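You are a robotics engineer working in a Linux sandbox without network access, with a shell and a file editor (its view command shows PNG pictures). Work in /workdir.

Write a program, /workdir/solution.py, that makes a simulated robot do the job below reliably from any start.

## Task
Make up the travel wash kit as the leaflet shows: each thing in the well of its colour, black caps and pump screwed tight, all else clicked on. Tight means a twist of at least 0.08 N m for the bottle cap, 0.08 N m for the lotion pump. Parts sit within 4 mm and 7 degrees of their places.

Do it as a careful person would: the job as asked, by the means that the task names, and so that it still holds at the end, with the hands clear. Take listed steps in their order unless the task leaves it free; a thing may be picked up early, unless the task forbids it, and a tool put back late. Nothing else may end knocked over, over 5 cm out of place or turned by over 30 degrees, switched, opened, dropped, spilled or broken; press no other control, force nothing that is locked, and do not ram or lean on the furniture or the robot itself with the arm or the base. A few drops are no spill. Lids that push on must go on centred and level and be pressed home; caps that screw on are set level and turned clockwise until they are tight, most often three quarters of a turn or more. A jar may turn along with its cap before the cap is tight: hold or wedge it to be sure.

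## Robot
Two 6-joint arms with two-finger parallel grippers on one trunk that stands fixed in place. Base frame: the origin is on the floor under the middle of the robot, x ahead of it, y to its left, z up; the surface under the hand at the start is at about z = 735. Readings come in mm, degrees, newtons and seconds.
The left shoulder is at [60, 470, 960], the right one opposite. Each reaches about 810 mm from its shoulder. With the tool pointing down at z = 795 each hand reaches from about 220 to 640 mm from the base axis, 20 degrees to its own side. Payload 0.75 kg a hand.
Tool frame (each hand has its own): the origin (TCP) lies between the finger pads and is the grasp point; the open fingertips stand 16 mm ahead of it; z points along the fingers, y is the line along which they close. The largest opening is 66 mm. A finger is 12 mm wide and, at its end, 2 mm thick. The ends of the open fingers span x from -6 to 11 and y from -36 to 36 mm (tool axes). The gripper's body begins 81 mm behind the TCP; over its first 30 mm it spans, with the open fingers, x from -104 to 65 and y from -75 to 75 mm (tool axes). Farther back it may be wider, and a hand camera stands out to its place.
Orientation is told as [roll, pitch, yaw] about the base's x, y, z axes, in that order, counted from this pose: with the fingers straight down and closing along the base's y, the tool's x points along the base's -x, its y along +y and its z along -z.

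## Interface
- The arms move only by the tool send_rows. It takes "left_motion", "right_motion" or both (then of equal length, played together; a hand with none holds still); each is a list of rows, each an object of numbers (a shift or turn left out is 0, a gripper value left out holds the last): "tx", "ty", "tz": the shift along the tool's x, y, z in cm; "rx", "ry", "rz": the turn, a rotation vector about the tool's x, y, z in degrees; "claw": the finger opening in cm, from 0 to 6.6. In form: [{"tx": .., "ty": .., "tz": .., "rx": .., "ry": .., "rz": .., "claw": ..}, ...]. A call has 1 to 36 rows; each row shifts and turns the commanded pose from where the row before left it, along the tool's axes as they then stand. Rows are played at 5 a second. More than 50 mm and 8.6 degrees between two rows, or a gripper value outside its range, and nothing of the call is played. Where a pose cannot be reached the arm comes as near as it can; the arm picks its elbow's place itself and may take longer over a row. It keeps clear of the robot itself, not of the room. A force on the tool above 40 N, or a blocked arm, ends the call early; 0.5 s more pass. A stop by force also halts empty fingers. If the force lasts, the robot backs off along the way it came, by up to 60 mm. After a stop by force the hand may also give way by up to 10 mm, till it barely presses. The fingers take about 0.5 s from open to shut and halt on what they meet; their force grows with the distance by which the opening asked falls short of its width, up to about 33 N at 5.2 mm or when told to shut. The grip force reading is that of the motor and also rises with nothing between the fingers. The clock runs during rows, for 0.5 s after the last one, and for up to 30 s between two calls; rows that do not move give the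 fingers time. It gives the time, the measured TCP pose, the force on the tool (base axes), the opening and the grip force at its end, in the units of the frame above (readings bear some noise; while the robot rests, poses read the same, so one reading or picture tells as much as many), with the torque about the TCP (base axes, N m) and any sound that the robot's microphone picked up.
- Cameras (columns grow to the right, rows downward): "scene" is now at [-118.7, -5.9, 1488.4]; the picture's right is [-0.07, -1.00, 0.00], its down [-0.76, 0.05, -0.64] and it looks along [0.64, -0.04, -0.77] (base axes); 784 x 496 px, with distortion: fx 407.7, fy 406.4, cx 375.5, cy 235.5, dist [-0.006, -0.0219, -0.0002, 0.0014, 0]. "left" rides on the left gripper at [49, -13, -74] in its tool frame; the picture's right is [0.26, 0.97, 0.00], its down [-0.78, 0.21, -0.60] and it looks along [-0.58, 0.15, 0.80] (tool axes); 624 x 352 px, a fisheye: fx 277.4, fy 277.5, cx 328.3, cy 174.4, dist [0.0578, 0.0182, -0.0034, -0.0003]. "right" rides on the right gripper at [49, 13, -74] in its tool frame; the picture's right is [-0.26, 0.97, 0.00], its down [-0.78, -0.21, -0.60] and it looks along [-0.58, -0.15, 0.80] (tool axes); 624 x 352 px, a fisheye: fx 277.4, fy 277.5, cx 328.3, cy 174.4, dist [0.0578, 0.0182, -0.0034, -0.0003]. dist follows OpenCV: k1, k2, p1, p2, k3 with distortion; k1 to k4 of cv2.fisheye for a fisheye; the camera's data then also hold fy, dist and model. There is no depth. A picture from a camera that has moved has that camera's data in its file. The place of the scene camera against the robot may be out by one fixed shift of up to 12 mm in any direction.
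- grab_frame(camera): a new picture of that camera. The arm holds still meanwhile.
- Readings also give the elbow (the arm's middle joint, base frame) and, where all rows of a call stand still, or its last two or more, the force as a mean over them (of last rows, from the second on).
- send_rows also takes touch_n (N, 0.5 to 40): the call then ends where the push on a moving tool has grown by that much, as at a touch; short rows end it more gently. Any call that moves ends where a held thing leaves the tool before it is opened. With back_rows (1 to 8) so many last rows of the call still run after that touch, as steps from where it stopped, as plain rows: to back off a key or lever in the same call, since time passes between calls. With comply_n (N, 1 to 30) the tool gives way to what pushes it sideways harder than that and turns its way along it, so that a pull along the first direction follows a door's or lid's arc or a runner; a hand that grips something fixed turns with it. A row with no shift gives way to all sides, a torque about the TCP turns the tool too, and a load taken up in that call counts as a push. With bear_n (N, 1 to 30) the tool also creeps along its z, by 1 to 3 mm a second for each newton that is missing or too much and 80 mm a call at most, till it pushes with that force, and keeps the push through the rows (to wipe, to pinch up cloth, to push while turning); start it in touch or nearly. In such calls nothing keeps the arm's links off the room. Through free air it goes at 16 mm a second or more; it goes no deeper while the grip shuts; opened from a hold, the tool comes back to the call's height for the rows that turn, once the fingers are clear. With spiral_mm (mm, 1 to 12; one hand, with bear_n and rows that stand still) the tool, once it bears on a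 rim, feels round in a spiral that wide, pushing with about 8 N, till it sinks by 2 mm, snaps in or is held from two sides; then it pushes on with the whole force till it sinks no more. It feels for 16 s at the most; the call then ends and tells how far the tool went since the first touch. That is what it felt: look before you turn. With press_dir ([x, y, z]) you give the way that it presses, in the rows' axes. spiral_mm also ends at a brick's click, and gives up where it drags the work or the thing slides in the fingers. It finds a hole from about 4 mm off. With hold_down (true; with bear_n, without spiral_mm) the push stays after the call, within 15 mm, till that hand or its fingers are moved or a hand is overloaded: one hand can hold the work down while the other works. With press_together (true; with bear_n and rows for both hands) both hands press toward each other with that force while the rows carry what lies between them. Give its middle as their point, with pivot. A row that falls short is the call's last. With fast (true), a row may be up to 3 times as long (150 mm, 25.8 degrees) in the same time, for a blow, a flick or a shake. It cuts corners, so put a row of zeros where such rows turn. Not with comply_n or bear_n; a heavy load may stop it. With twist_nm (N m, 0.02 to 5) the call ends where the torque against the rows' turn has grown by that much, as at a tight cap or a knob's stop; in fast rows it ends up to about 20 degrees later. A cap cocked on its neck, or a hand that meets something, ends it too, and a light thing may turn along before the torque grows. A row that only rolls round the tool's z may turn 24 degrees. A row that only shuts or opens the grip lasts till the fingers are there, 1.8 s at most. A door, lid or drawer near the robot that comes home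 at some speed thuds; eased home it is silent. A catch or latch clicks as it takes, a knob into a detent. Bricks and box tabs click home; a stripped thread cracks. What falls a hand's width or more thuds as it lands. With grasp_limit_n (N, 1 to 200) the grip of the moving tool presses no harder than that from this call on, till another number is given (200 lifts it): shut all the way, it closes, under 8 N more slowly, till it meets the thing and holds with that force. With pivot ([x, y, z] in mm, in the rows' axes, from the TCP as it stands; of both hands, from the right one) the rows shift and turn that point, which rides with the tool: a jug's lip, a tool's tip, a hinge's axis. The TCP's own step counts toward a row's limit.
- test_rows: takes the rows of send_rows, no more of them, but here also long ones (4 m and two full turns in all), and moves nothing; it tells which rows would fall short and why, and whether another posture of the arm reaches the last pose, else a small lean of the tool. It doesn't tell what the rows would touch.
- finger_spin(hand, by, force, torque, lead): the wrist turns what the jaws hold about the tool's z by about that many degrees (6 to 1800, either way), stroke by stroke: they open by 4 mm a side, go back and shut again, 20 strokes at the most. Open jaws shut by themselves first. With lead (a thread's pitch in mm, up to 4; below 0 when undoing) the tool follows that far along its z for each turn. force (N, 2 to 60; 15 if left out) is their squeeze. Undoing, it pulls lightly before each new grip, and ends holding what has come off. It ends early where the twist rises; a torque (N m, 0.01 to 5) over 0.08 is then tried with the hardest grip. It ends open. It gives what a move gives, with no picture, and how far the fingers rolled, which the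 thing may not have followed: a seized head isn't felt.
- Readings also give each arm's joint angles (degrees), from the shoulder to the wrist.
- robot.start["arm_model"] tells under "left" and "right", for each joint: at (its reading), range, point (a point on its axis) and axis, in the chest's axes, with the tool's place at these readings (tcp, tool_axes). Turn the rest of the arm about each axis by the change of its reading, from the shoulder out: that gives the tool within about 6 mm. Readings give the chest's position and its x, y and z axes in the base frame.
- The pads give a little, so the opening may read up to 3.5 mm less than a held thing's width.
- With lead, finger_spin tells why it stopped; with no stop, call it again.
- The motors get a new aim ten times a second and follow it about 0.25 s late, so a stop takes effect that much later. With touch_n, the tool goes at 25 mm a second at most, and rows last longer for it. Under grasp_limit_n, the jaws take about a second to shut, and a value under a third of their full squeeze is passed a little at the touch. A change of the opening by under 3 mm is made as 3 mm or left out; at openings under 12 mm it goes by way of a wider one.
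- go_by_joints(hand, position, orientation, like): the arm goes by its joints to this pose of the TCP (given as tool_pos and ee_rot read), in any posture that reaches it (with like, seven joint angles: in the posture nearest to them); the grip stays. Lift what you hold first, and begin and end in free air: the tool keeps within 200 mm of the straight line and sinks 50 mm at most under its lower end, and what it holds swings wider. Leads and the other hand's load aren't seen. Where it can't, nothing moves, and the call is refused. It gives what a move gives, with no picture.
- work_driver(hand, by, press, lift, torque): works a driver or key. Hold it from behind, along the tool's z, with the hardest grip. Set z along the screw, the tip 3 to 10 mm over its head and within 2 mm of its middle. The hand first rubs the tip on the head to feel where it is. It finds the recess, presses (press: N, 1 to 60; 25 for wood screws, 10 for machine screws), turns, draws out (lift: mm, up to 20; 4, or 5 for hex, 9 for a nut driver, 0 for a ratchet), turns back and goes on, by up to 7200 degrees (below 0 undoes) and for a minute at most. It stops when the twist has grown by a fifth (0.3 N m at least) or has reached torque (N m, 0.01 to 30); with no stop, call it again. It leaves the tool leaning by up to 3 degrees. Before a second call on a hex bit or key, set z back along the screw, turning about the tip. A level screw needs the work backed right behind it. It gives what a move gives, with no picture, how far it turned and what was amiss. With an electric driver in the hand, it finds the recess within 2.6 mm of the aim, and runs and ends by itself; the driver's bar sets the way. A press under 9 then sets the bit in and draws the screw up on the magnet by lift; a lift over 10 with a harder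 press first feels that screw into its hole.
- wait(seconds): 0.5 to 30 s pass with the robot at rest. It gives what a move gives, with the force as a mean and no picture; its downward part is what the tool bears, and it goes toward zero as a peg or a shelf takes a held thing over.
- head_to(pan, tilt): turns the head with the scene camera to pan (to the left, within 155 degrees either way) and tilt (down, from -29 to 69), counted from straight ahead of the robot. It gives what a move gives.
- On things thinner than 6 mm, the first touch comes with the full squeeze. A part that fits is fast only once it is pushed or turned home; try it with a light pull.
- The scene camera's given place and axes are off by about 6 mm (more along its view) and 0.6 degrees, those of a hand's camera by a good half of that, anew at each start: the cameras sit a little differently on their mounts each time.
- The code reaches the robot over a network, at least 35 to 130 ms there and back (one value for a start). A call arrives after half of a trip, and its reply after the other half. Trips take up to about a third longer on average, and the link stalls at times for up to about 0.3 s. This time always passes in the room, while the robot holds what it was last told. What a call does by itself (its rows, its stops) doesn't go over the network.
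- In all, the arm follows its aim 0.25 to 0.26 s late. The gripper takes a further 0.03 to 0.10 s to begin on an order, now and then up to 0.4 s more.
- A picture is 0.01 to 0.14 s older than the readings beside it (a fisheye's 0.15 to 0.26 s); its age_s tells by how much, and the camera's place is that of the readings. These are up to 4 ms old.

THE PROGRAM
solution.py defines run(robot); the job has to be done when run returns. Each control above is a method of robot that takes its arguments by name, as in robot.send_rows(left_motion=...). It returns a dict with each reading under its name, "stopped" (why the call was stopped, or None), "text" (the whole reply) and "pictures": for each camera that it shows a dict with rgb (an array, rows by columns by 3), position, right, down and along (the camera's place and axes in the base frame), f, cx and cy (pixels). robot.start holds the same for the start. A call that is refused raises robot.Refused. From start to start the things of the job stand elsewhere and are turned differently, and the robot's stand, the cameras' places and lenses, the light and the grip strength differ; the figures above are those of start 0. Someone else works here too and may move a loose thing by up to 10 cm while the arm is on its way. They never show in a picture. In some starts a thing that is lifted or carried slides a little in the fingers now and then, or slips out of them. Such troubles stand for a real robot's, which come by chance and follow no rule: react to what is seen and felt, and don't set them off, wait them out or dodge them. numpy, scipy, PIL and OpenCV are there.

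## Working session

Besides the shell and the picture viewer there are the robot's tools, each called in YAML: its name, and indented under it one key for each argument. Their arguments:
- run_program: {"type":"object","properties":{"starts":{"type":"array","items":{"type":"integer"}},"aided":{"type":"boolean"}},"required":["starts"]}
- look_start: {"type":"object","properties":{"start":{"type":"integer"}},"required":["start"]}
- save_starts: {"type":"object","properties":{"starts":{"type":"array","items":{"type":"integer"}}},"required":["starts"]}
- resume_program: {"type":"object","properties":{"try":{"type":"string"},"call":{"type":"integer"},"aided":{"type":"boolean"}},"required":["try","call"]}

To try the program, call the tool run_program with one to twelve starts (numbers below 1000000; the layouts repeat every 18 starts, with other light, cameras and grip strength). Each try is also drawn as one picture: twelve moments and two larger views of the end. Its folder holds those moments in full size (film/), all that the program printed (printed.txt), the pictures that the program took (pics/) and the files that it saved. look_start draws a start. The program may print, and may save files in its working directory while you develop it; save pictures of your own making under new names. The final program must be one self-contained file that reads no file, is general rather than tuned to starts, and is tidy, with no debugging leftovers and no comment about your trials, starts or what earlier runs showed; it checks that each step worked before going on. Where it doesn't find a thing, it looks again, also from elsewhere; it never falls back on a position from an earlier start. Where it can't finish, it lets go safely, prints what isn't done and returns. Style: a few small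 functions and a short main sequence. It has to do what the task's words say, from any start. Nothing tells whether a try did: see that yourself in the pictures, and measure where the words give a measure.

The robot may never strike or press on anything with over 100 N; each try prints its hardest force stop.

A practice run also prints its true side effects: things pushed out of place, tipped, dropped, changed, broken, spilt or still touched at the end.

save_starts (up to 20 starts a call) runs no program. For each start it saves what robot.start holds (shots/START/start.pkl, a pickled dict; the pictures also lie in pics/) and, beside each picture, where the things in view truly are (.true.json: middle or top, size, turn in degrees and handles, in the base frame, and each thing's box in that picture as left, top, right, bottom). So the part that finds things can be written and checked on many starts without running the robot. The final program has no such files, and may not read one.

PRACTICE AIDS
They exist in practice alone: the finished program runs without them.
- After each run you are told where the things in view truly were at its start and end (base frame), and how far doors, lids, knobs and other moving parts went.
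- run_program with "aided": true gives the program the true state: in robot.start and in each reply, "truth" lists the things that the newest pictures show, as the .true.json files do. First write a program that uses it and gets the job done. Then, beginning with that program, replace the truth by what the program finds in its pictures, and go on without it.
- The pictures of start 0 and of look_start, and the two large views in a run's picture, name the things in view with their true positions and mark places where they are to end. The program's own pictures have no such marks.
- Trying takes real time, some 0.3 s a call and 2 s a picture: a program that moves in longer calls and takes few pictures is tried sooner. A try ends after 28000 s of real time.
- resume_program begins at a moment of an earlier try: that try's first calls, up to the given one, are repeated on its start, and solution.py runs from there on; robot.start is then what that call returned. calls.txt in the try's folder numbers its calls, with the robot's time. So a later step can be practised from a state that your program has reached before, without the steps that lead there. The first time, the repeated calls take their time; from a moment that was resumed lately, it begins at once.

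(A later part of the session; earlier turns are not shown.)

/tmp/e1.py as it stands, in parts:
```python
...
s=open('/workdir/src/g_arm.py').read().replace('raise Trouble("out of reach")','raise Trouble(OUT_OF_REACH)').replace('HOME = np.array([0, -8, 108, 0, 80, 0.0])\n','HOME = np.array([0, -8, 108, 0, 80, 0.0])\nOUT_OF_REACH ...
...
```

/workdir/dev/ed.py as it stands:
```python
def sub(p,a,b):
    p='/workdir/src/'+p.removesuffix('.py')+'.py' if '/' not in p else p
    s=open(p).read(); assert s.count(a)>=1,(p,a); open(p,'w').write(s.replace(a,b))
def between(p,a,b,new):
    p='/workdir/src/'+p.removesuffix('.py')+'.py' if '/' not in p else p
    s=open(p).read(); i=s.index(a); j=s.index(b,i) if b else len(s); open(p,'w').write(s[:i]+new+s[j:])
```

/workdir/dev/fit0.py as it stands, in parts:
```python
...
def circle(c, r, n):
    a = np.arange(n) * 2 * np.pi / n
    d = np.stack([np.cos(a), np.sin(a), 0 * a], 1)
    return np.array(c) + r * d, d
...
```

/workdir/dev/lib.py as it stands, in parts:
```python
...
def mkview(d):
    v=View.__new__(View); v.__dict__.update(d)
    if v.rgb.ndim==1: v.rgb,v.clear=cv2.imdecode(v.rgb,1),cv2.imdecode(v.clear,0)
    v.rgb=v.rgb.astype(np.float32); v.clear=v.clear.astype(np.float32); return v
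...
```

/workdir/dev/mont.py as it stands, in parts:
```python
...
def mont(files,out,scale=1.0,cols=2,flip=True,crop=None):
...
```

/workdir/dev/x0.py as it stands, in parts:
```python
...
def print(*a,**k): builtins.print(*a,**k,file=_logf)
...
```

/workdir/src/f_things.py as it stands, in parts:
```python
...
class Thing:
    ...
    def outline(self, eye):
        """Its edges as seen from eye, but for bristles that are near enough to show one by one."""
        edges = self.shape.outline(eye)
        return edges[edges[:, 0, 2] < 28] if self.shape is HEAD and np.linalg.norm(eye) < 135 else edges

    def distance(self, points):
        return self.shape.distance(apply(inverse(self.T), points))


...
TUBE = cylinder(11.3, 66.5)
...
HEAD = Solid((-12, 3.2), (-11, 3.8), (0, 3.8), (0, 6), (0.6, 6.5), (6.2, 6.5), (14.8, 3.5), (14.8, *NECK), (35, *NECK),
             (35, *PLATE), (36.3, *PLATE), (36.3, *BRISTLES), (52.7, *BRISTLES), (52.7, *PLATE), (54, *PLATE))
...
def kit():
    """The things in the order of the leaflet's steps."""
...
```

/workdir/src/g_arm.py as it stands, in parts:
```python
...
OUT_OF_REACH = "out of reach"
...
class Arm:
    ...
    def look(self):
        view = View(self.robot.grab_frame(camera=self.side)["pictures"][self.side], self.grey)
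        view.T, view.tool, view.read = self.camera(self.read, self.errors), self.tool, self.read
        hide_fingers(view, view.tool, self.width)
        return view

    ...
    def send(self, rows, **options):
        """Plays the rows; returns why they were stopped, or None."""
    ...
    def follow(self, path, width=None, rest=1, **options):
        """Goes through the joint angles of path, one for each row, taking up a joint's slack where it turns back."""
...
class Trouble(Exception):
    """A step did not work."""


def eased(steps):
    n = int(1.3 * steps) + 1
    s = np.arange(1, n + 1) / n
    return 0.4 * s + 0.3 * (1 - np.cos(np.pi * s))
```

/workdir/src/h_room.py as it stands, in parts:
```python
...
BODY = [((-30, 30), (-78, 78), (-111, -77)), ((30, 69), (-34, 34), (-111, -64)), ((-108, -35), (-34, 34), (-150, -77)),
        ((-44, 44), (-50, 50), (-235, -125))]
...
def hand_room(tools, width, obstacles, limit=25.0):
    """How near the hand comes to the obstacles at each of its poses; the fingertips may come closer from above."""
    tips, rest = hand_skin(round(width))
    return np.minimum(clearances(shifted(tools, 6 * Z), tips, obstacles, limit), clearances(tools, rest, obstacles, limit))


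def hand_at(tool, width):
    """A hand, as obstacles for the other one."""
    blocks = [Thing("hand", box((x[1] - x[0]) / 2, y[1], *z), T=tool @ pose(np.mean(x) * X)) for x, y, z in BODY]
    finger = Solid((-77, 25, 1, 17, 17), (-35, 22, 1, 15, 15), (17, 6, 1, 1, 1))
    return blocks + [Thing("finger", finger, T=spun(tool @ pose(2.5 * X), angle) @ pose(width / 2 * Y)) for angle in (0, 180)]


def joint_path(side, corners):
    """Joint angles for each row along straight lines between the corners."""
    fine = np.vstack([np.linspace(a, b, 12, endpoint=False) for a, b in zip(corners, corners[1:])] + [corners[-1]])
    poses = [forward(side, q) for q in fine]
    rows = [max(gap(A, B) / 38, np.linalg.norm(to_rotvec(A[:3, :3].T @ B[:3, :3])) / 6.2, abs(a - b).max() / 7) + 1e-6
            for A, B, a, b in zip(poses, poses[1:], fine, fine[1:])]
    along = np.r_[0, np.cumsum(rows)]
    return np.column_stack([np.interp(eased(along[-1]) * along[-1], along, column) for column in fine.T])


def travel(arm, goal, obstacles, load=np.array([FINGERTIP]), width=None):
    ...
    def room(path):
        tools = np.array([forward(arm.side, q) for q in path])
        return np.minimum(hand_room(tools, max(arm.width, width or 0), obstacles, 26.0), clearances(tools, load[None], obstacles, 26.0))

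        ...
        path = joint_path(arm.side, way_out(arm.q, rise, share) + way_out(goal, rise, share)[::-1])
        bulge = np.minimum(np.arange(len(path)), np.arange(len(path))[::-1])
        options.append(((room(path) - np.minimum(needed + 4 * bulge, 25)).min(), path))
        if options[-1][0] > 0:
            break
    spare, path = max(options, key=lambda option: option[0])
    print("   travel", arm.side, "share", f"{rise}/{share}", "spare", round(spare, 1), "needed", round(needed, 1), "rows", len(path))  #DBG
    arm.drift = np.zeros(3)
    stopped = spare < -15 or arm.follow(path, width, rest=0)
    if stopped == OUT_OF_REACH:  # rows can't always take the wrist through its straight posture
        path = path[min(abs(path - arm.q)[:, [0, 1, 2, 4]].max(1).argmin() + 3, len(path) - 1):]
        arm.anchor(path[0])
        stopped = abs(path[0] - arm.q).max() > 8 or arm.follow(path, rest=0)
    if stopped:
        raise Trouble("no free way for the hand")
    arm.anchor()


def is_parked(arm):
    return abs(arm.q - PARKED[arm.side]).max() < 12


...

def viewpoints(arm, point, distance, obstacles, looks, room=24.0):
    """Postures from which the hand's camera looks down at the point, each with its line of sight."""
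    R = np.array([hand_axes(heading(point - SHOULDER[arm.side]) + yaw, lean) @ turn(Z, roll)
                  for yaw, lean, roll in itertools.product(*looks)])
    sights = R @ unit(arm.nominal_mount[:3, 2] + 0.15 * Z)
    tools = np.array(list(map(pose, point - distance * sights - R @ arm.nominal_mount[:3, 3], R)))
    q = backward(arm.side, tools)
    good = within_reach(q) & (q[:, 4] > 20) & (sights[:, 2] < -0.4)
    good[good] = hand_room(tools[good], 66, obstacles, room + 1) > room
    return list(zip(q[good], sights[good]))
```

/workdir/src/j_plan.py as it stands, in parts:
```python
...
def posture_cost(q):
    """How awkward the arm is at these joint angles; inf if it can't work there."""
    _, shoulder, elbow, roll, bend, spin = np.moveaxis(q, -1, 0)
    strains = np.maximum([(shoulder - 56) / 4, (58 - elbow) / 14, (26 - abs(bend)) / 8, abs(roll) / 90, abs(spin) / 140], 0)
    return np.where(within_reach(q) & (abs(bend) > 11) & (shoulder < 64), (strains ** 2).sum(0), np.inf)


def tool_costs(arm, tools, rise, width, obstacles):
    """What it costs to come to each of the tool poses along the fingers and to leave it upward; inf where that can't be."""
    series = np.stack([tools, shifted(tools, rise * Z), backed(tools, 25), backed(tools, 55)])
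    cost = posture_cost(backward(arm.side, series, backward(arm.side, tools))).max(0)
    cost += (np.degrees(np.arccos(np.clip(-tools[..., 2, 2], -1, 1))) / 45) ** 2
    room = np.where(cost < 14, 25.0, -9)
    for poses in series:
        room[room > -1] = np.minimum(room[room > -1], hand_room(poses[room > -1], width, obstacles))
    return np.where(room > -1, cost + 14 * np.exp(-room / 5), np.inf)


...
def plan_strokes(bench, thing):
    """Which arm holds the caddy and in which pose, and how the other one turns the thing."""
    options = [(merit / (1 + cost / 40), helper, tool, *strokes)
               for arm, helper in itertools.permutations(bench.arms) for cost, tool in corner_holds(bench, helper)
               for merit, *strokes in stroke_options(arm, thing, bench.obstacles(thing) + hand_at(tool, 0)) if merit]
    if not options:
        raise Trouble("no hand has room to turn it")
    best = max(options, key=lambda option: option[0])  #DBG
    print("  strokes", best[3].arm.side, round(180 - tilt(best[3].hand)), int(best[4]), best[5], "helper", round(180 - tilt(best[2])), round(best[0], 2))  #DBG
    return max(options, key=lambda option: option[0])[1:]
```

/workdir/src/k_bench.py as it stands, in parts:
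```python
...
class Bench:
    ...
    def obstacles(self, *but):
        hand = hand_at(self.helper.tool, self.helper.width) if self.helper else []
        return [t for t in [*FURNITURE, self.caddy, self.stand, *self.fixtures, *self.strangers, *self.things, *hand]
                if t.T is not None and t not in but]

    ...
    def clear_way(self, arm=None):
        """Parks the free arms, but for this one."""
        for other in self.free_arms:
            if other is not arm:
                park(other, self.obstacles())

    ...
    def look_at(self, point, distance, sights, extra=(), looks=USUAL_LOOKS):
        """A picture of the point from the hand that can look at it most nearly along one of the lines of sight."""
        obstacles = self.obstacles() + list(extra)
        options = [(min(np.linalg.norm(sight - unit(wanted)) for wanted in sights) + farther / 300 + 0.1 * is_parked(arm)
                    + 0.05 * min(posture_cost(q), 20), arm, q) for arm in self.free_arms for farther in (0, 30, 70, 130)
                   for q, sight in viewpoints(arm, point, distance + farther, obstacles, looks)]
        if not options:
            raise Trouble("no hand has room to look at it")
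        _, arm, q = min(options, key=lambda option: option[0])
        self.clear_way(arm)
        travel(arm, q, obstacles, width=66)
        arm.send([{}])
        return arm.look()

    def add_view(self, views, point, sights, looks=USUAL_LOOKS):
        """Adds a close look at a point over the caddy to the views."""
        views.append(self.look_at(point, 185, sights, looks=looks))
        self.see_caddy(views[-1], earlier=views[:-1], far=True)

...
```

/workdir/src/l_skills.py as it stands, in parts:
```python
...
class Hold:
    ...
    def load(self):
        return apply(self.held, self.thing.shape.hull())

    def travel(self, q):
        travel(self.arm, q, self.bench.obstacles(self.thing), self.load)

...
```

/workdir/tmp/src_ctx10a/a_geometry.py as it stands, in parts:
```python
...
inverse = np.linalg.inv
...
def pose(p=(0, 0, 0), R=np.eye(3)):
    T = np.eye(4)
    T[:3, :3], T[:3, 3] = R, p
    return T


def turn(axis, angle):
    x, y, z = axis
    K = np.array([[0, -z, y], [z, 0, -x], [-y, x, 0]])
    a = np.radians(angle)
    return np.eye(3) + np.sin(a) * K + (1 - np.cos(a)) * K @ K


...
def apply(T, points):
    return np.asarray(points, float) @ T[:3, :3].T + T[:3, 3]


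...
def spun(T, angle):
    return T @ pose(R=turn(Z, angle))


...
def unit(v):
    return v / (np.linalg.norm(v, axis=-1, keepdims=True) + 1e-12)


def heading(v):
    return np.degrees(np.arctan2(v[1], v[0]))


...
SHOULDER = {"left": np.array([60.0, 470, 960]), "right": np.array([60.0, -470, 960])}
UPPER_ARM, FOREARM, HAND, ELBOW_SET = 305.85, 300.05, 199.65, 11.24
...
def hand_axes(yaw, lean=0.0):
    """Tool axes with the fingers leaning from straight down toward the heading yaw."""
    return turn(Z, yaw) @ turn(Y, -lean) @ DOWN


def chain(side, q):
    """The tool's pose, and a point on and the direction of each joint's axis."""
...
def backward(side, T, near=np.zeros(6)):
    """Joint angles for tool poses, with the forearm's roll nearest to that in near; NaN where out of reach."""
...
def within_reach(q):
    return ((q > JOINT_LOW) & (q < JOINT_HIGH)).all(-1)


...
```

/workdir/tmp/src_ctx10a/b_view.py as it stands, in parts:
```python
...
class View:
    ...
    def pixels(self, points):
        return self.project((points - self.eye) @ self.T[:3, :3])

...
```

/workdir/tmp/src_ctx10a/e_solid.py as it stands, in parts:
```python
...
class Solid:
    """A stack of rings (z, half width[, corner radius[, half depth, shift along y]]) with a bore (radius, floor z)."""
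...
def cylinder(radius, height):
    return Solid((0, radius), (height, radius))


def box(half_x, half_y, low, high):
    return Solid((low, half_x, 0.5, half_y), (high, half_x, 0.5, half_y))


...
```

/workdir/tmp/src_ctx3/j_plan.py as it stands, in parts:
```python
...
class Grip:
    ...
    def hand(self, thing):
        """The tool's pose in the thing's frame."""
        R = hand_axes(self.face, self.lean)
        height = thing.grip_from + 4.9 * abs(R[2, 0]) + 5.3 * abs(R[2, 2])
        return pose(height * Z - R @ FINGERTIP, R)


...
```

```bash
cd /workdir && cat dev/k0.py | head -30; cat > dev/t2.py <<'EOF'
# both spotter views of head+tube: t2.py RUN:n,n
import sys; sys.path.insert(0,'/workdir/dev')
from k0 import *
np.set_printoptions(precision=2,suppress=True,linewidth=200)
pics=[]
K=kit()
for a in sys.argv[1:]:
    r,ns=a.split(':'); V,D=pickle.load(open(glob.glob(f'/workdir/runs/{r}')[0]+'/views.pkl','rb'))
    for n in map(int,ns.split(',')):
        i,name,H=D[n]; assert name=='toothbrush head'; C=[d for d in D[:n] if d[1]=='brush cover'][-1][2]
        out=[]
        for j in (i-1,i):
            v=mkview(V[j]); 
            top=apply(H,54*Z); s=unit(top-v.eye)@H[:3,:3]; out.append((round(heading(s)),round(float(s[2]),2),round(np.linalg.norm(top-v.eye))))
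            c=v.pixels(top); S=7; h=32
            M=np.array([[S,0,-S*(c[0]-h)],[0,S,-S*(c[1]-h)]]); im=cv2.warpAffine(np.clip((v.rgb[...,::-1]/255)**.75*255,0,255).astype(np.uint8),M,(2*h*S,2*h*S),flags=cv2.INTER_CUBIC)
            for T,sh in ((H,HEAD),(C,TUBE)):
                for u in v.pixels(apply(T,sh.outline(apply(inverse(T),v.eye))[:,0])): cv2.circle(im,tuple(((u-c+h)*S*16).astype(int)),14,(255,0,0),-1,cv2.LINE_AA,4)
            pics.append(im[::-1,::-1].copy())
        print(r,n,out)
mont(pics,'/workdir/tmp/m.png',1,4,flip=False)
EOF
python3 dev/t2.py 030_start74:247,287; grep -n "see toothbrush head" -A1 runs/030_start86/log.txt | tail -40 | grep -o "o [0-9]*" | tr '\n' ' '
```

```text
# collect groups of views per thing -> tmp/groups.pkl
import sys,pickle; sys.path.insert(0,'/workdir/dev')
from lib import *
def groups(pattern='02[56]_start*'):
    G=[]
    for run in sorted(glob.glob('/workdir/runs/'+pattern)):
        try: V,D=pickle.load(open(run+'/views.pkl','rb'))
        except Exception: continue
        cur={}
        for o,(i,name,T) in enumerate(D):
            g=cur.get(name)
            if g and 0<i-g['idx'][-1]<=1 and gap(T,g['T'])<4 and gap(V[i]['T'],V[g['idx'][-1]]['T'])>10: g['idx'].append(i); g['T']=T; g['views'].append(V[i])
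            else: cur[name]=g=dict(run=run[-2:],name=name,idx=[i],T=T,views=[V[i]],o=V[i]['n']); G.append(g)
    return G
def crop(v,T,sh,scale=4,half=(45,45),edges=True,outline=None):
    im=overlay(v,placed(T,(outline or sh.outline)(apply(inverse(T),v.eye)))[:10000*edges],scale=scale); c=(v.pixels(apply(T,sh.middle))*scale).astype(int)
    hx,hy=int(half[0]*scale),int(half[1]*scale); c=np.clip(c,0,[im.shape[1]-1,im.shape[0]-1])
    return cv2.copyMakeBorder(im,hy,hy,hx,hx,0)[c[1]:c[1]+2*hy,c[0]:c[0]+2*hx][::-1,::-1].copy()
if __name__=='__main__':
    G=groups(); print(collections.Counter((g['name'],len(g['idx'])) for g in G if len(g['idx'])>1))
    pics=[]
    for name in sys.argv[1].split(','):
        for g in [g for g in G if name in g['name'] and len(g['idx'])==3][::int(sys.argv[2])][:6]:
            th=[t for t in kit() if t.name==g['name']][0]; h=float(sys.argv[3])
            pics.append(crop(mkview(g['views'][-1]),g['T'],th.shape,int(140/h),(h,h),edges=len(pics)%2))
    mont(pics,'/workdir/tmp/m.png',1,6,flip=False)
o 238 o 246 o 250 o 255 o 259 o 263 o 268 o 272 o 275 o 280 o 284 o 288 o 290 o 359 Traceback (most recent call last):
  File "/workdir/dev/t2.py", line 10, in <module>
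    i,name,H=D[n]; assert name=='toothbrush head'; C=[d for d in D[:n] if d[1]=='brush cover'][-1][2]
                          ^^^^^^^^^^^^^^^^^^^^^^^
AssertionError
```

View /workdir/tmp/m.png

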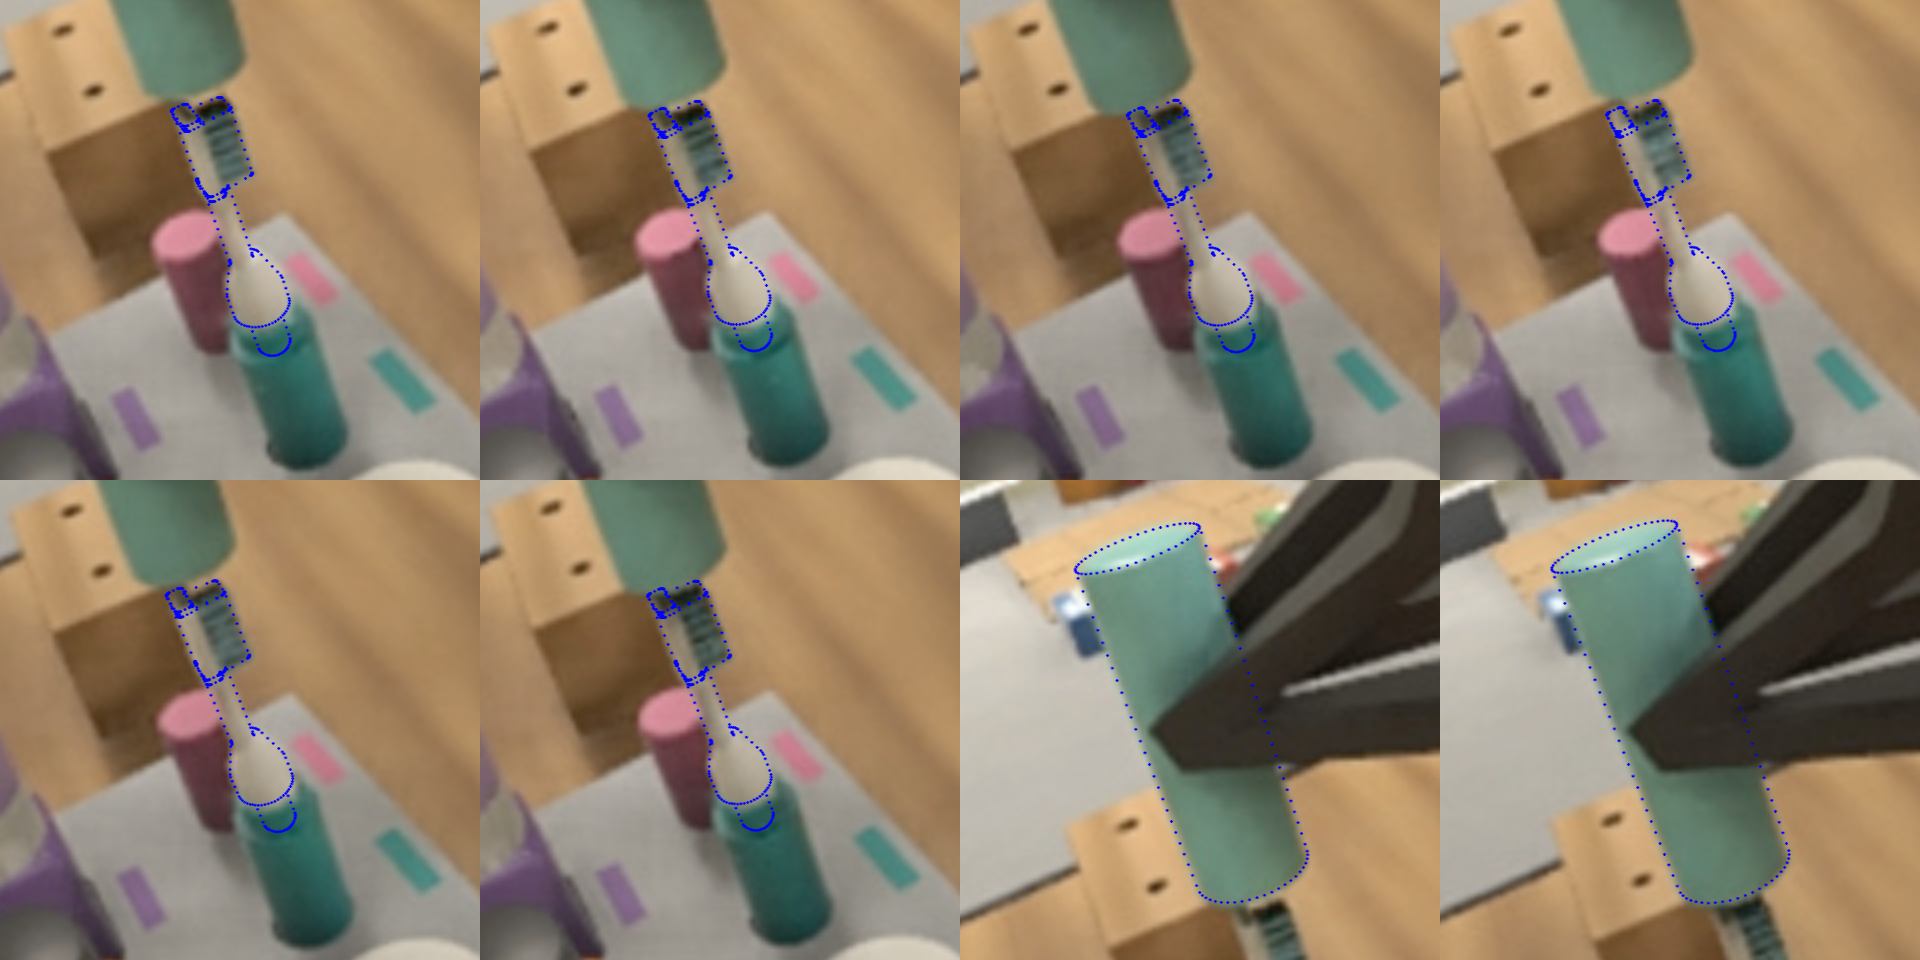

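```bash
cd /workdir && python3 - <<'EOF'
s=open('dev/t2.py').read()
s=s.replace("i,name,H=D[n]; assert name=='toothbrush head'; C=[d for d in D[:n] if d[1]=='brush cover'][-1][2]",
"i=max(k for k,v in enumerate(V) if v['n']<=n); d=[x for x in D if x[0]==i]; H=[x[2] for x in d if 'head' in x[1]][-1]; C=[x[2] for x in d if 'cover' in x[1]][0]")
open('dev/t2.py','w').write(s)
EOF
python3 dev/t2.py 030_start74:247,287 030_start86:250,263
```

```text
030_start74 247 [(44, -0.73, 321), (-8, -0.52, 223)]
030_start74 287 [(44, -0.72, 321), (-7, -0.52, 223)]
030_start86 250 [(55, -0.55, 321), (-5, -0.49, 197)]
030_start86 263 [(56, -0.56, 319), (-5, -0.52, 193)]
```

View /workdir/tmp/m.png

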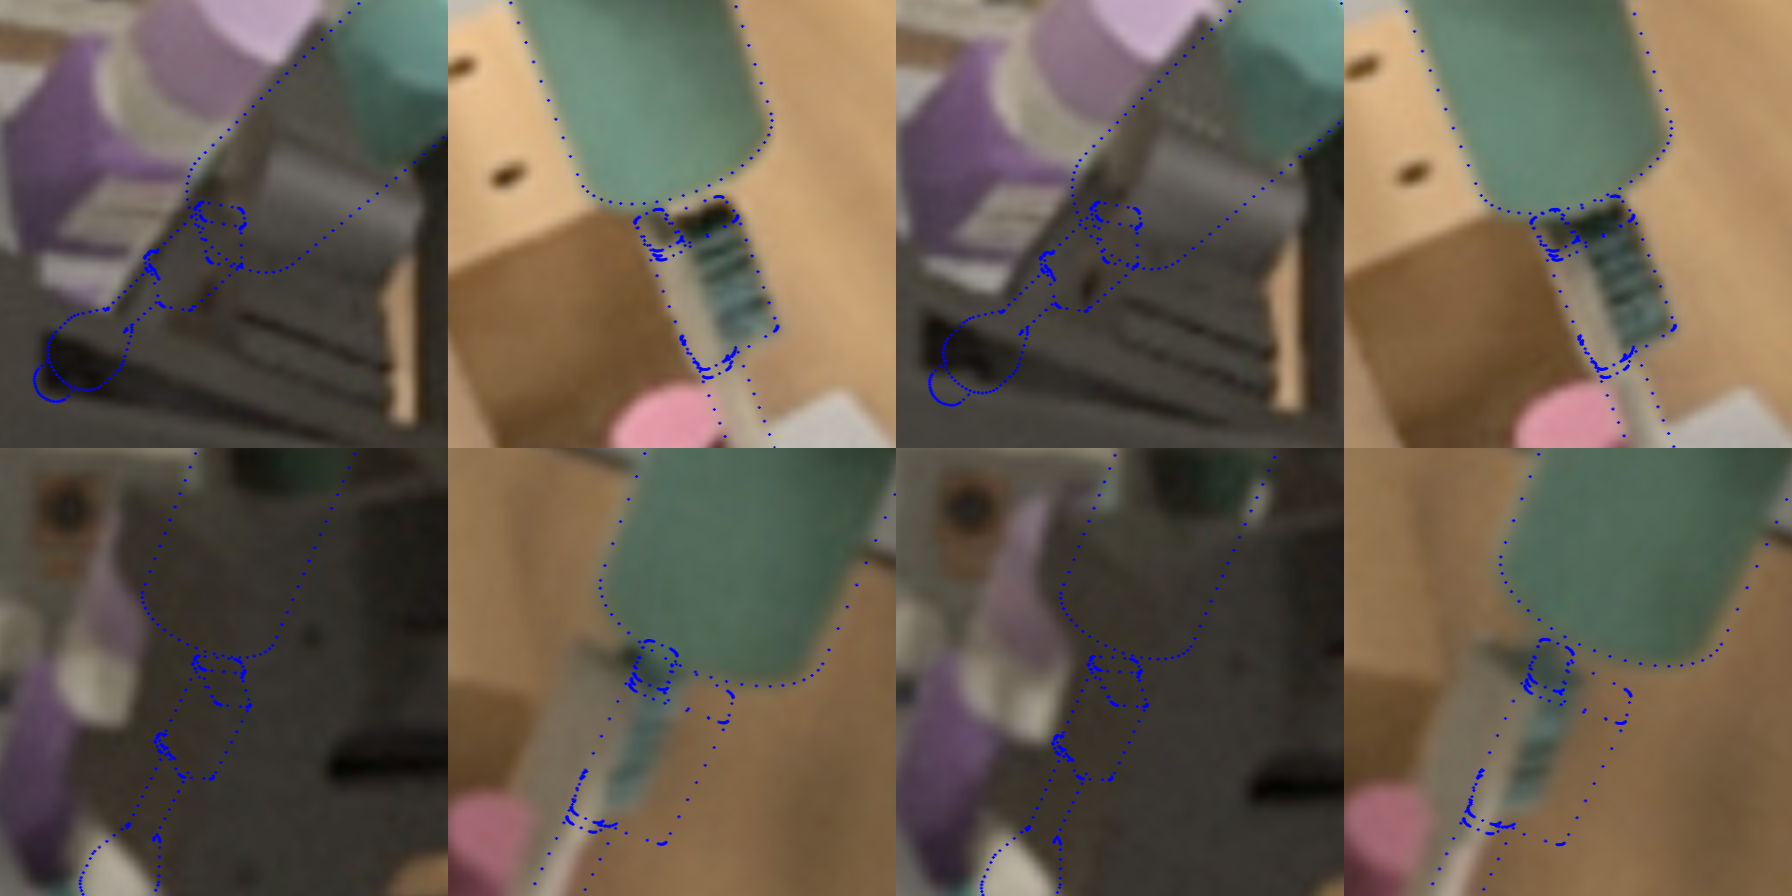

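```bash
cd /workdir && grep -H -i "slipped\|left the\|leaves\|thud" runs/02[5-8]_*/log.txt runs/030_*/log.txt | cut -c1-200; grep -c "SLID" runs/030_*/log.txt runs/028_*/log.txt | tr '\n' ' '; sed -n '/^def unblocked/,/^def /p' src/b_view.py; cat src/f_tsearch.py
```

```text
runs/025_start49/log.txt:      TEXT 174 stopped in row 6 (right hand): the held thing left the tool; the commanded pose is now the measured one
runs/025_start49/log.txt:      TEXT 886 heard: thud
runs/025_start49/log.txt:      TEXT 886 stopped in row 9 (right hand): the held thing left the tool; the commanded pose is now the measured one
runs/025_start51/log.txt:      TEXT 115 heard: thud, thud
runs/030_start75/log.txt:      TEXT 1842 heard: thud, thud, thud
runs/030_start74/log.txt:1 runs/030_start75/log.txt:1 runs/030_start76/log.txt:2 runs/030_start77/log.txt:1 runs/030_start79/log.txt:0 runs/030_start81/log.txt:1 runs/030_start86/log.txt:2 runs/030_start87/log.txt:3 runs/030_start88/log.txt:1 runs/030_start89/log.txt:1 runs/030_start90/log.txt:2 runs/030_start91/log.txt:0 runs/028_start60/log.txt:2 runs/028_start61/log.txt:0 runs/028_start62/log.txt:2 runs/028_start63/log.txt:7 runs/028_start64/log.txt:0 runs/028_start65/log.txt:0 runs/028_start66/log.txt:0 runs/028_start67/log.txt:0 def unblocked(view, points, blockers):
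    """Which of the points no other thing hides."""
    rays = points[:, None] + unit(view.eye - points)[:, None] * np.arange(1, 100, 4)[:, None]
    free = np.ones(len(points), bool)
    for thing in blockers:
        if len(points) and thing.distance(rays[::9, ::3]).min() < 25:
            free &= thing.distance(rays).min(1) > 1.5
    return free


def robust_fit(errors, spread, scale, start):
# ---------------------------------------------------------------- finding things on the table

CELL = 4.0
CROSS = np.array([0 * X, X, Y, -X, -Y])
TABLE = plane_grid((300, 540), CELL) + [500, 50, 0]


def resting_poses(thing, angle, roll=0):
    """The ways in which the thing may rest at this angle from upright, with its middle over the origin."""
    shape, R = thing.shape, turn(Y, angle) @ turn(Z, roll)
    height = -((shape.hull() - shape.middle) @ R[2]).min()
    if shape is HEAD and not angle:
        height = HEAD_IN_STAND[2, 3] + shape.middle[2]
    return [pose((TABLE_Z + height) * Z, turn(Z, yaw) @ R) @ pose(-shape.middle) for yaw in range(0, 360 if angle % 180 else 1, 15)]


def table_slice(view, z, known):
    """The pixels of the table's cells at the height z, and whether they are in sight past the known things."""
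    uv = view.pixels(TABLE + z * Z)
    seen = sample(view.clear, uv)
    for thing in known:
        points = apply(thing.T, thing.shape.hull())
        shadow = view.eye + (points - view.eye) * (view.eye[2] - z) / np.maximum(view.eye[2] - points[:, 2:], 30)
        cv2.fillConvexPoly(seen, cv2.convexHull(((shadow - TABLE[0, 0])[:, :2] / CELL + 0.5).astype(np.int32)), 0)
    return uv, seen


def match_maps(thing, poses, views, known):
    """For each pose and cell: how much of the thing's colour lies inside its shape and how little round it."""
    T, near = poses[0], plane_grid((52, 52), CELL)
    levels = [apply(T, thing.shape.middle)[2]] if tilt(T) > 45 else T[2, 3] + thing.shape.high * np.array([0.15, 0.5, 0.8])
    total, weight = np.zeros((2, len(poses), *TABLE.shape[:2]), np.float32)
    for view, z in itertools.product(views, levels):
        uv, seen = table_slice(view, z, known)
        colour = sample(view.likeness[thing.colour], uv) * seen
        sharp = np.minimum(1.5 * view.focal[0] / np.linalg.norm(TABLE + z * Z - view.eye, axis=2), 1)
        for k, T in enumerate(poses):
            distance = thing.shape.distance(apply(inverse(T), near + z * Z))
            inside, ring = (w / w.sum() for w in (np.clip(0.5 - distance / CELL, 0, 1), 1.0 * (abs(distance - 7) < 4)))
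            (a, a_seen), (b, b_seen) = ([cv2.filter2D(m, -1, w) for m in (colour, seen)] for w in (inside, ring))
            total[k] += sharp * a_seen * cv2.dilate(a - a_seen * b / (b_seen + 0.01), np.ones((3, 3)))
            weight[k] += sharp * a_seen ** 2
    return total / (weight + 0.15 * len(levels))


def candidates(thing, poses, views, known, region, n=5):
    """The n poses in a region of the table that match best, some way apart, and how well they do."""
    maps = match_maps(thing, poses, views, known)
    best = cv2.GaussianBlur(maps.max(0), (0, 0), 0.8) * region
    while n and best.max() > 0.1:
        cell = np.unravel_index(best.argmax(), best.shape)
        T, match = shifted(poses[maps[:, cell[0], cell[1]].argmax()], TABLE[cell]), best[cell]
        best[np.linalg.norm(TABLE - TABLE[cell], axis=2) < 25] = 0
        if clearances(T[None], thing.shape.hull()[None], known)[0] > -8:
            n -= 1
            yield T, match


def fit_thing(thing, views, prior, spread, reaches, frame, colour=None, blockers=(), start=None):
    """Like fit, with the spread along and about the axes of frame."""
    inner = inverse(frame) @ prior

    def outline(eye):
        return placed(inner, thing.outline(apply(inverse(inner), eye)))

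    T, share, count = fit(views, outline, frame, spread, reaches, colour, blockers, None if start is None else start @ inverse(inner))
    return T @ inner, share, count


def fit_loose(thing, views, prior, reaches, **options):
    """Fits a thing that may have slid or turned, but stays as level as it is."""
    lean, yaw = 1.5 if thing.shape is HEAD else 0.7, 10 if thing.square or tilt(prior) > 45 else 3 * (thing.shape is HEAD)
    return fit_thing(thing, views, prior, (8, 8, 1.5, lean, lean, yaw), reaches, pose(apply(prior, thing.shape.middle)), **options)


def nearest_views(views, points, n):
    return sorted(views, key=lambda v: np.linalg.norm(v.eye - points.mean(0)) / v.focal[0] / (v.sees(points).mean() ** 3 + 1e-3))[:n]


def outline_match(thing, T, views, known):
    """The pose near T that fits the edges in the best of the views, and how well it does."""
    views = nearest_views(views, apply(T, thing.shape.hull()), 3)
    if thing.shape is HEAD and tilt(T) < 45:
        return best_fit(fit(views, stand_outline, spun(T, yaw), (4, 4, 1, 0, 0, 4), (5, 3, 2), blockers=known) for yaw in range(-126, -53, 8))
    return best_fit(fit_loose(thing, [view], spun(T, yaw), (8, 5, 3, 2), colour=thing.colour, blockers=known)
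                    for view in views for yaw in range(0, 90 if thing.square and tilt(T) < 45 else 1, 23))


def stand_outline(eye):
    """The edges of the brush head and its stand, in the head's frame."""
    head = HEAD.outline(eye)
    return np.vstack([head[head[:, 0, 2] > 0], placed(inverse(HEAD_IN_STAND), STAND.outline(apply(HEAD_IN_STAND, eye)))])


def labels_along_y(thing, T, views):
    """T turned so that a bottle's labels are on its y faces."""
    def plainness(T):
        total = 0.0
        for view, side in itertools.product(views, (1, -1)):
            face = apply(T, [(x, side * 17, z) for x in (-5, 0, 5) for z in (39, 45, 51)])
            facing = max(unit(view.eye - face[4]) @ T[:3, 1] * side, 0)
            total += facing ** 2 * view.sees(face) @ (sample(view.likeness[thing.colour], view.pixels(face)) - 0.4)
        return total

    return min((T, spun(T, 90)), key=plainness)


def search(thing, views, known, region):
    """Where the views show the thing in a region of the table, apart from the known things; None if nowhere."""
    found = [(match + share * count / (count + 10), T, match, share, count)
             for angle in thing.tilts[:None if thing.strayed else 1]
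             for rough, match in candidates(thing, resting_poses(thing, angle), views, known, region)
             for T, share, count in [outline_match(thing, rough, views, known)]]
    search.found = sorted(found, key=lambda f: -f[0])  #DBG
    score, T = max(found, key=lambda f: f[0], default=(0, None))[:2]
    return None if score < thing.sure_at else labels_along_y(thing, T, views) if thing.square else T


def search_leaflets(view, caddy):
    """The leaflet behind the caddy and the neighbour's one to the left of it."""
    board = np.pad(np.full((60, 84), 1 / 60 / 84, np.float32), 3, constant_values=-1 / 900)
    paper = view.likeness["grey"] * np.minimum(view.rgb.mean(2) / np.mean(view.grey), 1)
    sheet, feet = plane_grid((162.5, 1100), 5.0).swapaxes(0, 1) + 150 * X, caddy[0, 3] + np.arange(40, 170, 4)
    match = np.array([cv2.matchTemplate(sample(paper, view.pixels(apply(pose([x, 0, TABLE_Z], turn(Y, -60)), sheet))), board, cv2.TM_CCORR)[0]
                      for x in feet])
    y = 5.0 * np.arange(match.shape[1]) - 877.5
    places = [np.unravel_index((match - ~where).argmax(), match.shape) for where in (abs(y - caddy[1, 3]) < 200, y > caddy[1, 3] + 450)]
    return [Thing("leaflet", LEAFLET, T=pose([feet[i], y[k], TABLE_Z], turn(Z, -90))) for i, k in places]


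def has_gone(thing, view, others):
    """Whether the picture shows bare table where a part of the thing should be."""
    for share in (0.15, 0.5, 0.8):
        points = apply(thing.T, 3 * CROSS + share * thing.shape.high * Z)
        if unblocked(view, points, others).all() and sample(view.likeness["bare"], view.pixels(points)).min() > 0.6:
            return True
    return False


def hollowness(end, radius, view):
    """How much darker than its rim the round end at this pose is within."""
    spokes = circle_edges(0 * X, radius)[:, :1] * np.linspace(0.27, 0.89, 15)[:, None]
    light = sample(view.rgb, view.pixels(apply(end, spokes))).mean(2)
    return 1 - np.percentile(light[:, :10].min(1) / (light[:, 11:].max(1) + 1), 25)
```

```bash
cd /workdir && cp -r src tmp/src_ctx11a && grep -n "hand_at\|travel(" src/*.py | grep -v "^src/h_room" && python3 - <<'EOF'
import sys; sys.path.insert(0,'dev')
from ed import *
between('h_room','def hand_at(','def joint_path','''def arm_at(side, tool, width):
    """A hand and the room that the robot keeps round its forearm, as obstacles for the other hand."""
    _, points, axes = chain(side, backward(side, tool))
    forearm = pose(points[2], np.column_stack([np.cross(axes[2], axes[3]), axes[2], axes[3]]))
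    finger = Solid((-77, 25, 1, 17, 17), (-35, 22, 1, 15, 15), (17, 6, 1, 1, 1))
    return [Thing("forearm", cylinder(100, FOREARM), T=forearm),
            *(Thing("hand", box((x[1] - x[0]) / 2, y[1], *z), T=tool @ pose(np.mean(x) * X)) for x, y, z in BODY),
            *(Thing("finger", finger, T=spun(tool @ pose(2.5 * X), angle) @ pose(width / 2 * Y)) for angle in (0, 180))]


''')
sub('h_room','''    stopped = spare < -15 or arm.follow(path, width, rest=0)
''','''    if spare < -15:
        raise NoWay("no free way for the hand")
    stopped = arm.follow(path, width, rest=0)
''')
sub('h_room','''        stopped = abs(path[0] - arm.q).max() > 8 or arm.follow(path, rest=0)
    if stopped:
        raise Trouble("no free way for the hand")
''','''        stopped = OUT_OF_REACH if abs(path[0] - arm.q).max() > 8 else arm.follow(path, rest=0)
    if stopped:
        raise NoWay(stopped) if stopped == OUT_OF_REACH else Trouble(stopped)
''')
sub('g_arm','''    """A step did not work."""
''','''    """A step did not work."""


class NoWay(Trouble):
    """The arm can't get there."""
''')
between('h_room','def viewpoints','','''def viewpoints(arm, point, distance, obstacles, looks, room=24.0):
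    """Postures from which the hand's camera looks down at the point, each with its line of sight and whether that is blocked."""
    R = np.array([hand_axes(heading(point - SHOULDER[arm.side]) + yaw, lean) @ turn(Z, roll)
                  for yaw, lean, roll in itertools.product(*looks)])
    sights = R @ unit(arm.nominal_mount[:3, 2] + 0.15 * Z)
    tools = np.array(list(map(pose, point - distance * sights - R @ arm.nominal_mount[:3, 3], R)))
    q = backward(arm.side, tools)
    good = within_reach(q) & (q[:, 4] > 20) & (sights[:, 2] < -0.4)
    good[good] = hand_room(tools[good], 66, obstacles, room + 1) > room
    rays = point - sights[good, None] * np.arange(24, distance, 8)[:, None]
    blocked = np.any([(thing.distance(rays).min(1) < 8) & (thing.distance(point) > 0) for thing in obstacles], axis=0)
    return list(zip(q[good], sights[good], blocked))
''')
sub('j_plan','hand_at(tool, 0)','arm_at(helper.side, tool, 0)')
sub('j_plan','''        room[room > -1] = np.minimum(room[room > -1], hand_room(poses[room > -1], width, obstacles))
    return np.where(room > -1,''','''        room[room > -4] = np.minimum(room[room > -4], hand_room(poses[room > -4], width, obstacles))
    return np.where(room > -4,''')
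sub('k_bench','hand_at(self.helper.tool, self.helper.width)','arm_at(self.helper.side, self.helper.tool, self.helper.width)')
between('k_bench','        options = [(min(np.linalg.norm(sight','    def add_view','''        options = [(min(np.linalg.norm(sight - unit(wanted)) for wanted in sights) + blocked + farther / 300 + 0.1 * is_parked(arm)
                    + 0.05 * min(posture_cost(q), 20), arm, q) for arm in self.free_arms for farther in (0, 30, 70, 130)
                   for q, sight, blocked in viewpoints(arm, point, distance + farther, obstacles, looks)]
        for _, arm, q in sorted(options, key=lambda option: option[0])[:60:4]:
            self.clear_way(arm)
            with contextlib.suppress(NoWay):
                travel(arm, q, obstacles, width=66)
                arm.send([{}])
                return arm.look()
        raise Trouble("no hand has room to look at it")

''')
EOF
cat src/i_calib.py; sed -n '/^def robust_fit/,$p' src/b_view.py
```

```text
src/i_calib.py:52:            travel(arm, q, obstacles, width=width)
src/j_plan.py:155:               for merit, *strokes in stroke_options(arm, thing, bench.obstacles(thing) + hand_at(tool, 0)) if merit]
src/k_bench.py:20:        hand = hand_at(self.helper.tool, self.helper.width) if self.helper else []
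src/k_bench.py:67:        travel(arm, q, obstacles, width=66)
src/l_skills.py:48:    travel(arm, side_view(arm, prior @ grip.hand, bench.obstacles()), bench.obstacles(), width=grip.opening)
src/l_skills.py:107:    def travel(self, q):
src/l_skills.py:108:        travel(self.arm, q, self.bench.obstacles(self.thing), self.load)
src/l_skills.py:147:    hold.travel(backward(arm.side, shifted(hold.tool_for(goal), 35 * Z)))
src/l_skills.py:238:    hold.travel(backward(arm.side, way.tool_at(max(bench.entry(thing) + 22, thing.meets + 30))))
src/l_skills.py:277:    travel(arm, backward(arm.side, backed(tool, 55), backward(arm.side, tool)), bench.obstacles(), width=0)
# ---------------------------------------------------------------- learning the arms' errors

def caddy_viewpoints(arm, caddy, obstacles, n=9):
    """Postures, as unlike each other as can be, from which the hand's camera sees the caddy; the plainest one first."""
    found = [q for distance in (220, 270) for q, _ in viewpoints(arm, caddy[:3, 3], distance, obstacles, ALL_LOOKS, 38.0)
             if posture_cost(q) < 6]
    weights = np.array([2, 2, 1.5, 1, 1.5, 0.5])
    chosen = [min(found, key=lambda q: abs(q[3]) + abs(q[5]) - tilt(forward(arm.side, q)))]
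    while len(chosen) < n:
        chosen.append(max(found, key=lambda q: min(np.linalg.norm((q - c) * weights) for c in chosen)))
    return chosen[:1] + sorted(chosen[1:], key=lambda q: q[5])


def fingertip_sighting(arm, view):
    """Where the middle between the fingertips lies in the camera's frame."""
    view.clear = np.ones_like(view.clear)
    starts = [view.tool @ pose(step) for step in itertools.product((0, -5, 5), repeat=3)]
    T, share, _ = best_fit(fit([view], lambda eye: finger_edges(arm.width), view.tool, (4, 4, 4, 0.4, 0.4, 0.4),
                               (12, 8, 5, 3, 2), start=start) for start in starts)
    print("   fingers", arm.width, apply(inverse(view.T) @ T, FINGERTIP), round(share, 2))  #DBG
    return [apply(inverse(view.T) @ T, FINGERTIP)] if share > 0.9 else []


def solve_errors(arms, sightings, fingertips, caddy):
    """Sets the arms' errors so that all sightings agree, and returns the caddy's pose."""
    n = len(ERROR_SPREAD)

    def misfits(x):
        T, out = nudged(caddy, np.r_[x[-3:-1], 0, 0, 0, x[-1]]), [x[:-3], x[-3:] / [15, 15, 3]]
        for k, arm in enumerate(arms):
            errors = x[k * n:k * n + n] * ERROR_SPREAD
            for read, seen in sightings[arm]:
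                miss = inverse(T) @ arm.camera(read, errors) @ seen
                out += [miss[:3, 3] / 0.5, to_rotvec(miss[:3, :3]) / 0.15]
            out += [(apply(arm.mount(errors), tip) - FINGERTIP) / 0.3 for tip in fingertips[arm]]
        return np.concatenate(out)

    x = least_squares(misfits, np.zeros(n * len(arms) + 3), loss="soft_l1", f_scale=3).x
    for k, arm in enumerate(arms):
        arm.errors = x[k * n:k * n + n] * ERROR_SPREAD
        len(arms) > 1 and print("   errors", arm.side, arm.errors, len(sightings[arm]))  #DBG
    len(arms) > 1 and print("   misfit", misfits(x)[2 * n + 3:].std(), abs(misfits(x)[2 * n + 3:]).max())  #DBG
    return nudged(caddy, np.r_[x[-3:-1], 0, 0, 0, x[-1]])


def calibrate(arms, caddy, obstacles):
    """Looks at the caddy from several sides with each hand; returns its true pose."""
    sightings, fingertips = {arm: [] for arm in arms}, {arm: [] for arm in arms}
    for arm in arms:
        guess, greys = caddy, []
        for q, width in zip(caddy_viewpoints(arm, caddy, obstacles), itertools.cycle((66, 40, 66, 52))):
            travel(arm, q, obstacles, width=width)
            arm.send([{}])
            view = arm.look()
            fingertips[arm] += fingertip_sighting(arm, copy.copy(view))
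            rough = search_caddy(view, guess, 50, (-6, -3, 0, 3, 6), (0.92, 0.96, 1, 1.04, 1.08))
            T, share, _ = fit_caddy(view, rough)
            print("   caddy", round(share, 2))  #DBG
            if share > 0.8:
                sightings[arm].append((view.read, inverse(view.T) @ T))
                greys.append(caddy_grey(view, T))
                guess = solve_errors([arm], sightings, fingertips, caddy)
        park(arm, obstacles)
        if len(greys) < 3:
            raise Trouble(f"the {arm.side} hand's camera does not find the caddy")
        arm.grey = np.median(greys, 0)
    return solve_errors(arms, sightings, fingertips, caddy)
def robust_fit(errors, spread, scale, start):
    """The parameters that bring errors(parameters) to zero, in spite of outliers, with a prior spread."""
    free = np.flatnonzero(spread)
    x = np.array(start, float)
    for k in range(8):
        r = errors(x)
        if k % 4 == 0:
            J = np.column_stack([(errors(x + 0.01 * np.eye(len(x))[i]) - r) / 0.01 for i in free])
        weight = 1 / (1 + (r / scale) ** 2) / max(scale, 0.7) ** 2
        prior = np.asarray(spread, float)[free] ** -2
        x[free] -= np.linalg.solve(J.T @ (J * weight[:, None]) + np.diag(prior), J.T @ (r * weight) + prior * x[free])
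    return x


def fit(views, outline, prior, spread, reaches=(6, 4, 3, 2), colour=None, blockers=(), start=None):
    """The pose at which outline(eye) lies on the pictures' edges, and the share and number of points found.

    spread tells how far the pose may be from prior along and about its own axes; 0 holds it. Edges may
    seem to lie a little farther out than they do, and earlier pictures a little off the last one.
    """
    step = np.eye(4) if start is None else inverse(prior) @ start
    x = np.r_[step[:3, 3], to_rotvec(step[:3, :3]), np.zeros(1 + 2 * len(views))]
    spread = np.r_[spread, 0.15, [0.4] * (2 * len(views) - 2), 0, 0]
    x, share, count = x * (spread > 0), 0.0, 0
    for reach in reaches:
        T, matches, weights, in_sight = nudged(prior, x), [], [], 0
        for k, view in enumerate(views):
            edges = outline(apply(inverse(T), view.eye))
            edges = edges[unblocked(view, apply(T, edges[:, 0]), blockers)]
            if len(edges):
                likeness = view.likeness[colour] if colour else None
                uv, normal, seen, found = find_edges(view, placed(T, edges), reach, likeness)
                matches.append((view, edges[found, 0], uv[found], normal[found], 7 + 2 * k))
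                weights.extend(np.linalg.norm(edges[found, 2], axis=1))
                in_sight += np.linalg.norm(edges[seen, 2], axis=1).sum()
        if len(weights) < 8:
            return prior, 0.0, 0

        def errors(x):
            T = nudged(prior, x)
            return np.concatenate([np.sum((view.pixels(apply(T, points)) + x[k:k + 2] - uv) * normal, 1) + x[6]
                                   for view, points, uv, normal, k in matches])

        x = robust_fit(errors, spread, reach / 5, x)
        agree = np.abs(errors(x)) < 1.0
        share, count = agree @ weights / in_sight, agree.sum()
    fit.grow = x[6]  #DBG
    return nudged(prior, x), share, count


def worth(fitted):
    return fitted[1] * fitted[2] / (fitted[2] + 10)


def best_fit(fits, enough=1.0):
    """The best of the fits, or the first that is good enough."""
    tried = []
    for fitted in fits:
        tried.append(fitted)
        if worth(fitted) > enough:
            break
    return max(tried, key=worth)


def placed(T, edges):
    moved = edges @ T[:3, :3].T
    moved[:, 0] += T[:3, 3]
    return moved


def line_edges(a, b, outward, step=4.0):
    n = max(2, round(np.linalg.norm(b - a) / step) + 1)
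    return np.array([[a + s * (b - a), unit(b - a), outward] for s in np.linspace(0, 1, n)])


def rectangle_edges(centre, half, corner, axes=(X, Y)):
    sides = [(s * half[i] * axes[i] + centre, (half[1 - i] - corner) * axes[1 - i], s * axes[i])
             for i in (0, 1) for s in (1, -1)]
    return np.vstack([line_edges(middle - run, middle + run, out) for middle, run, out in sides])


def circle_edges(centre, radius, n=24):
    out = np.array([turn(Z, 360 * k / n)[:, 0] for k in range(n)])
    return np.stack([centre + radius * out, np.cross(Z, out), out], 1)
```

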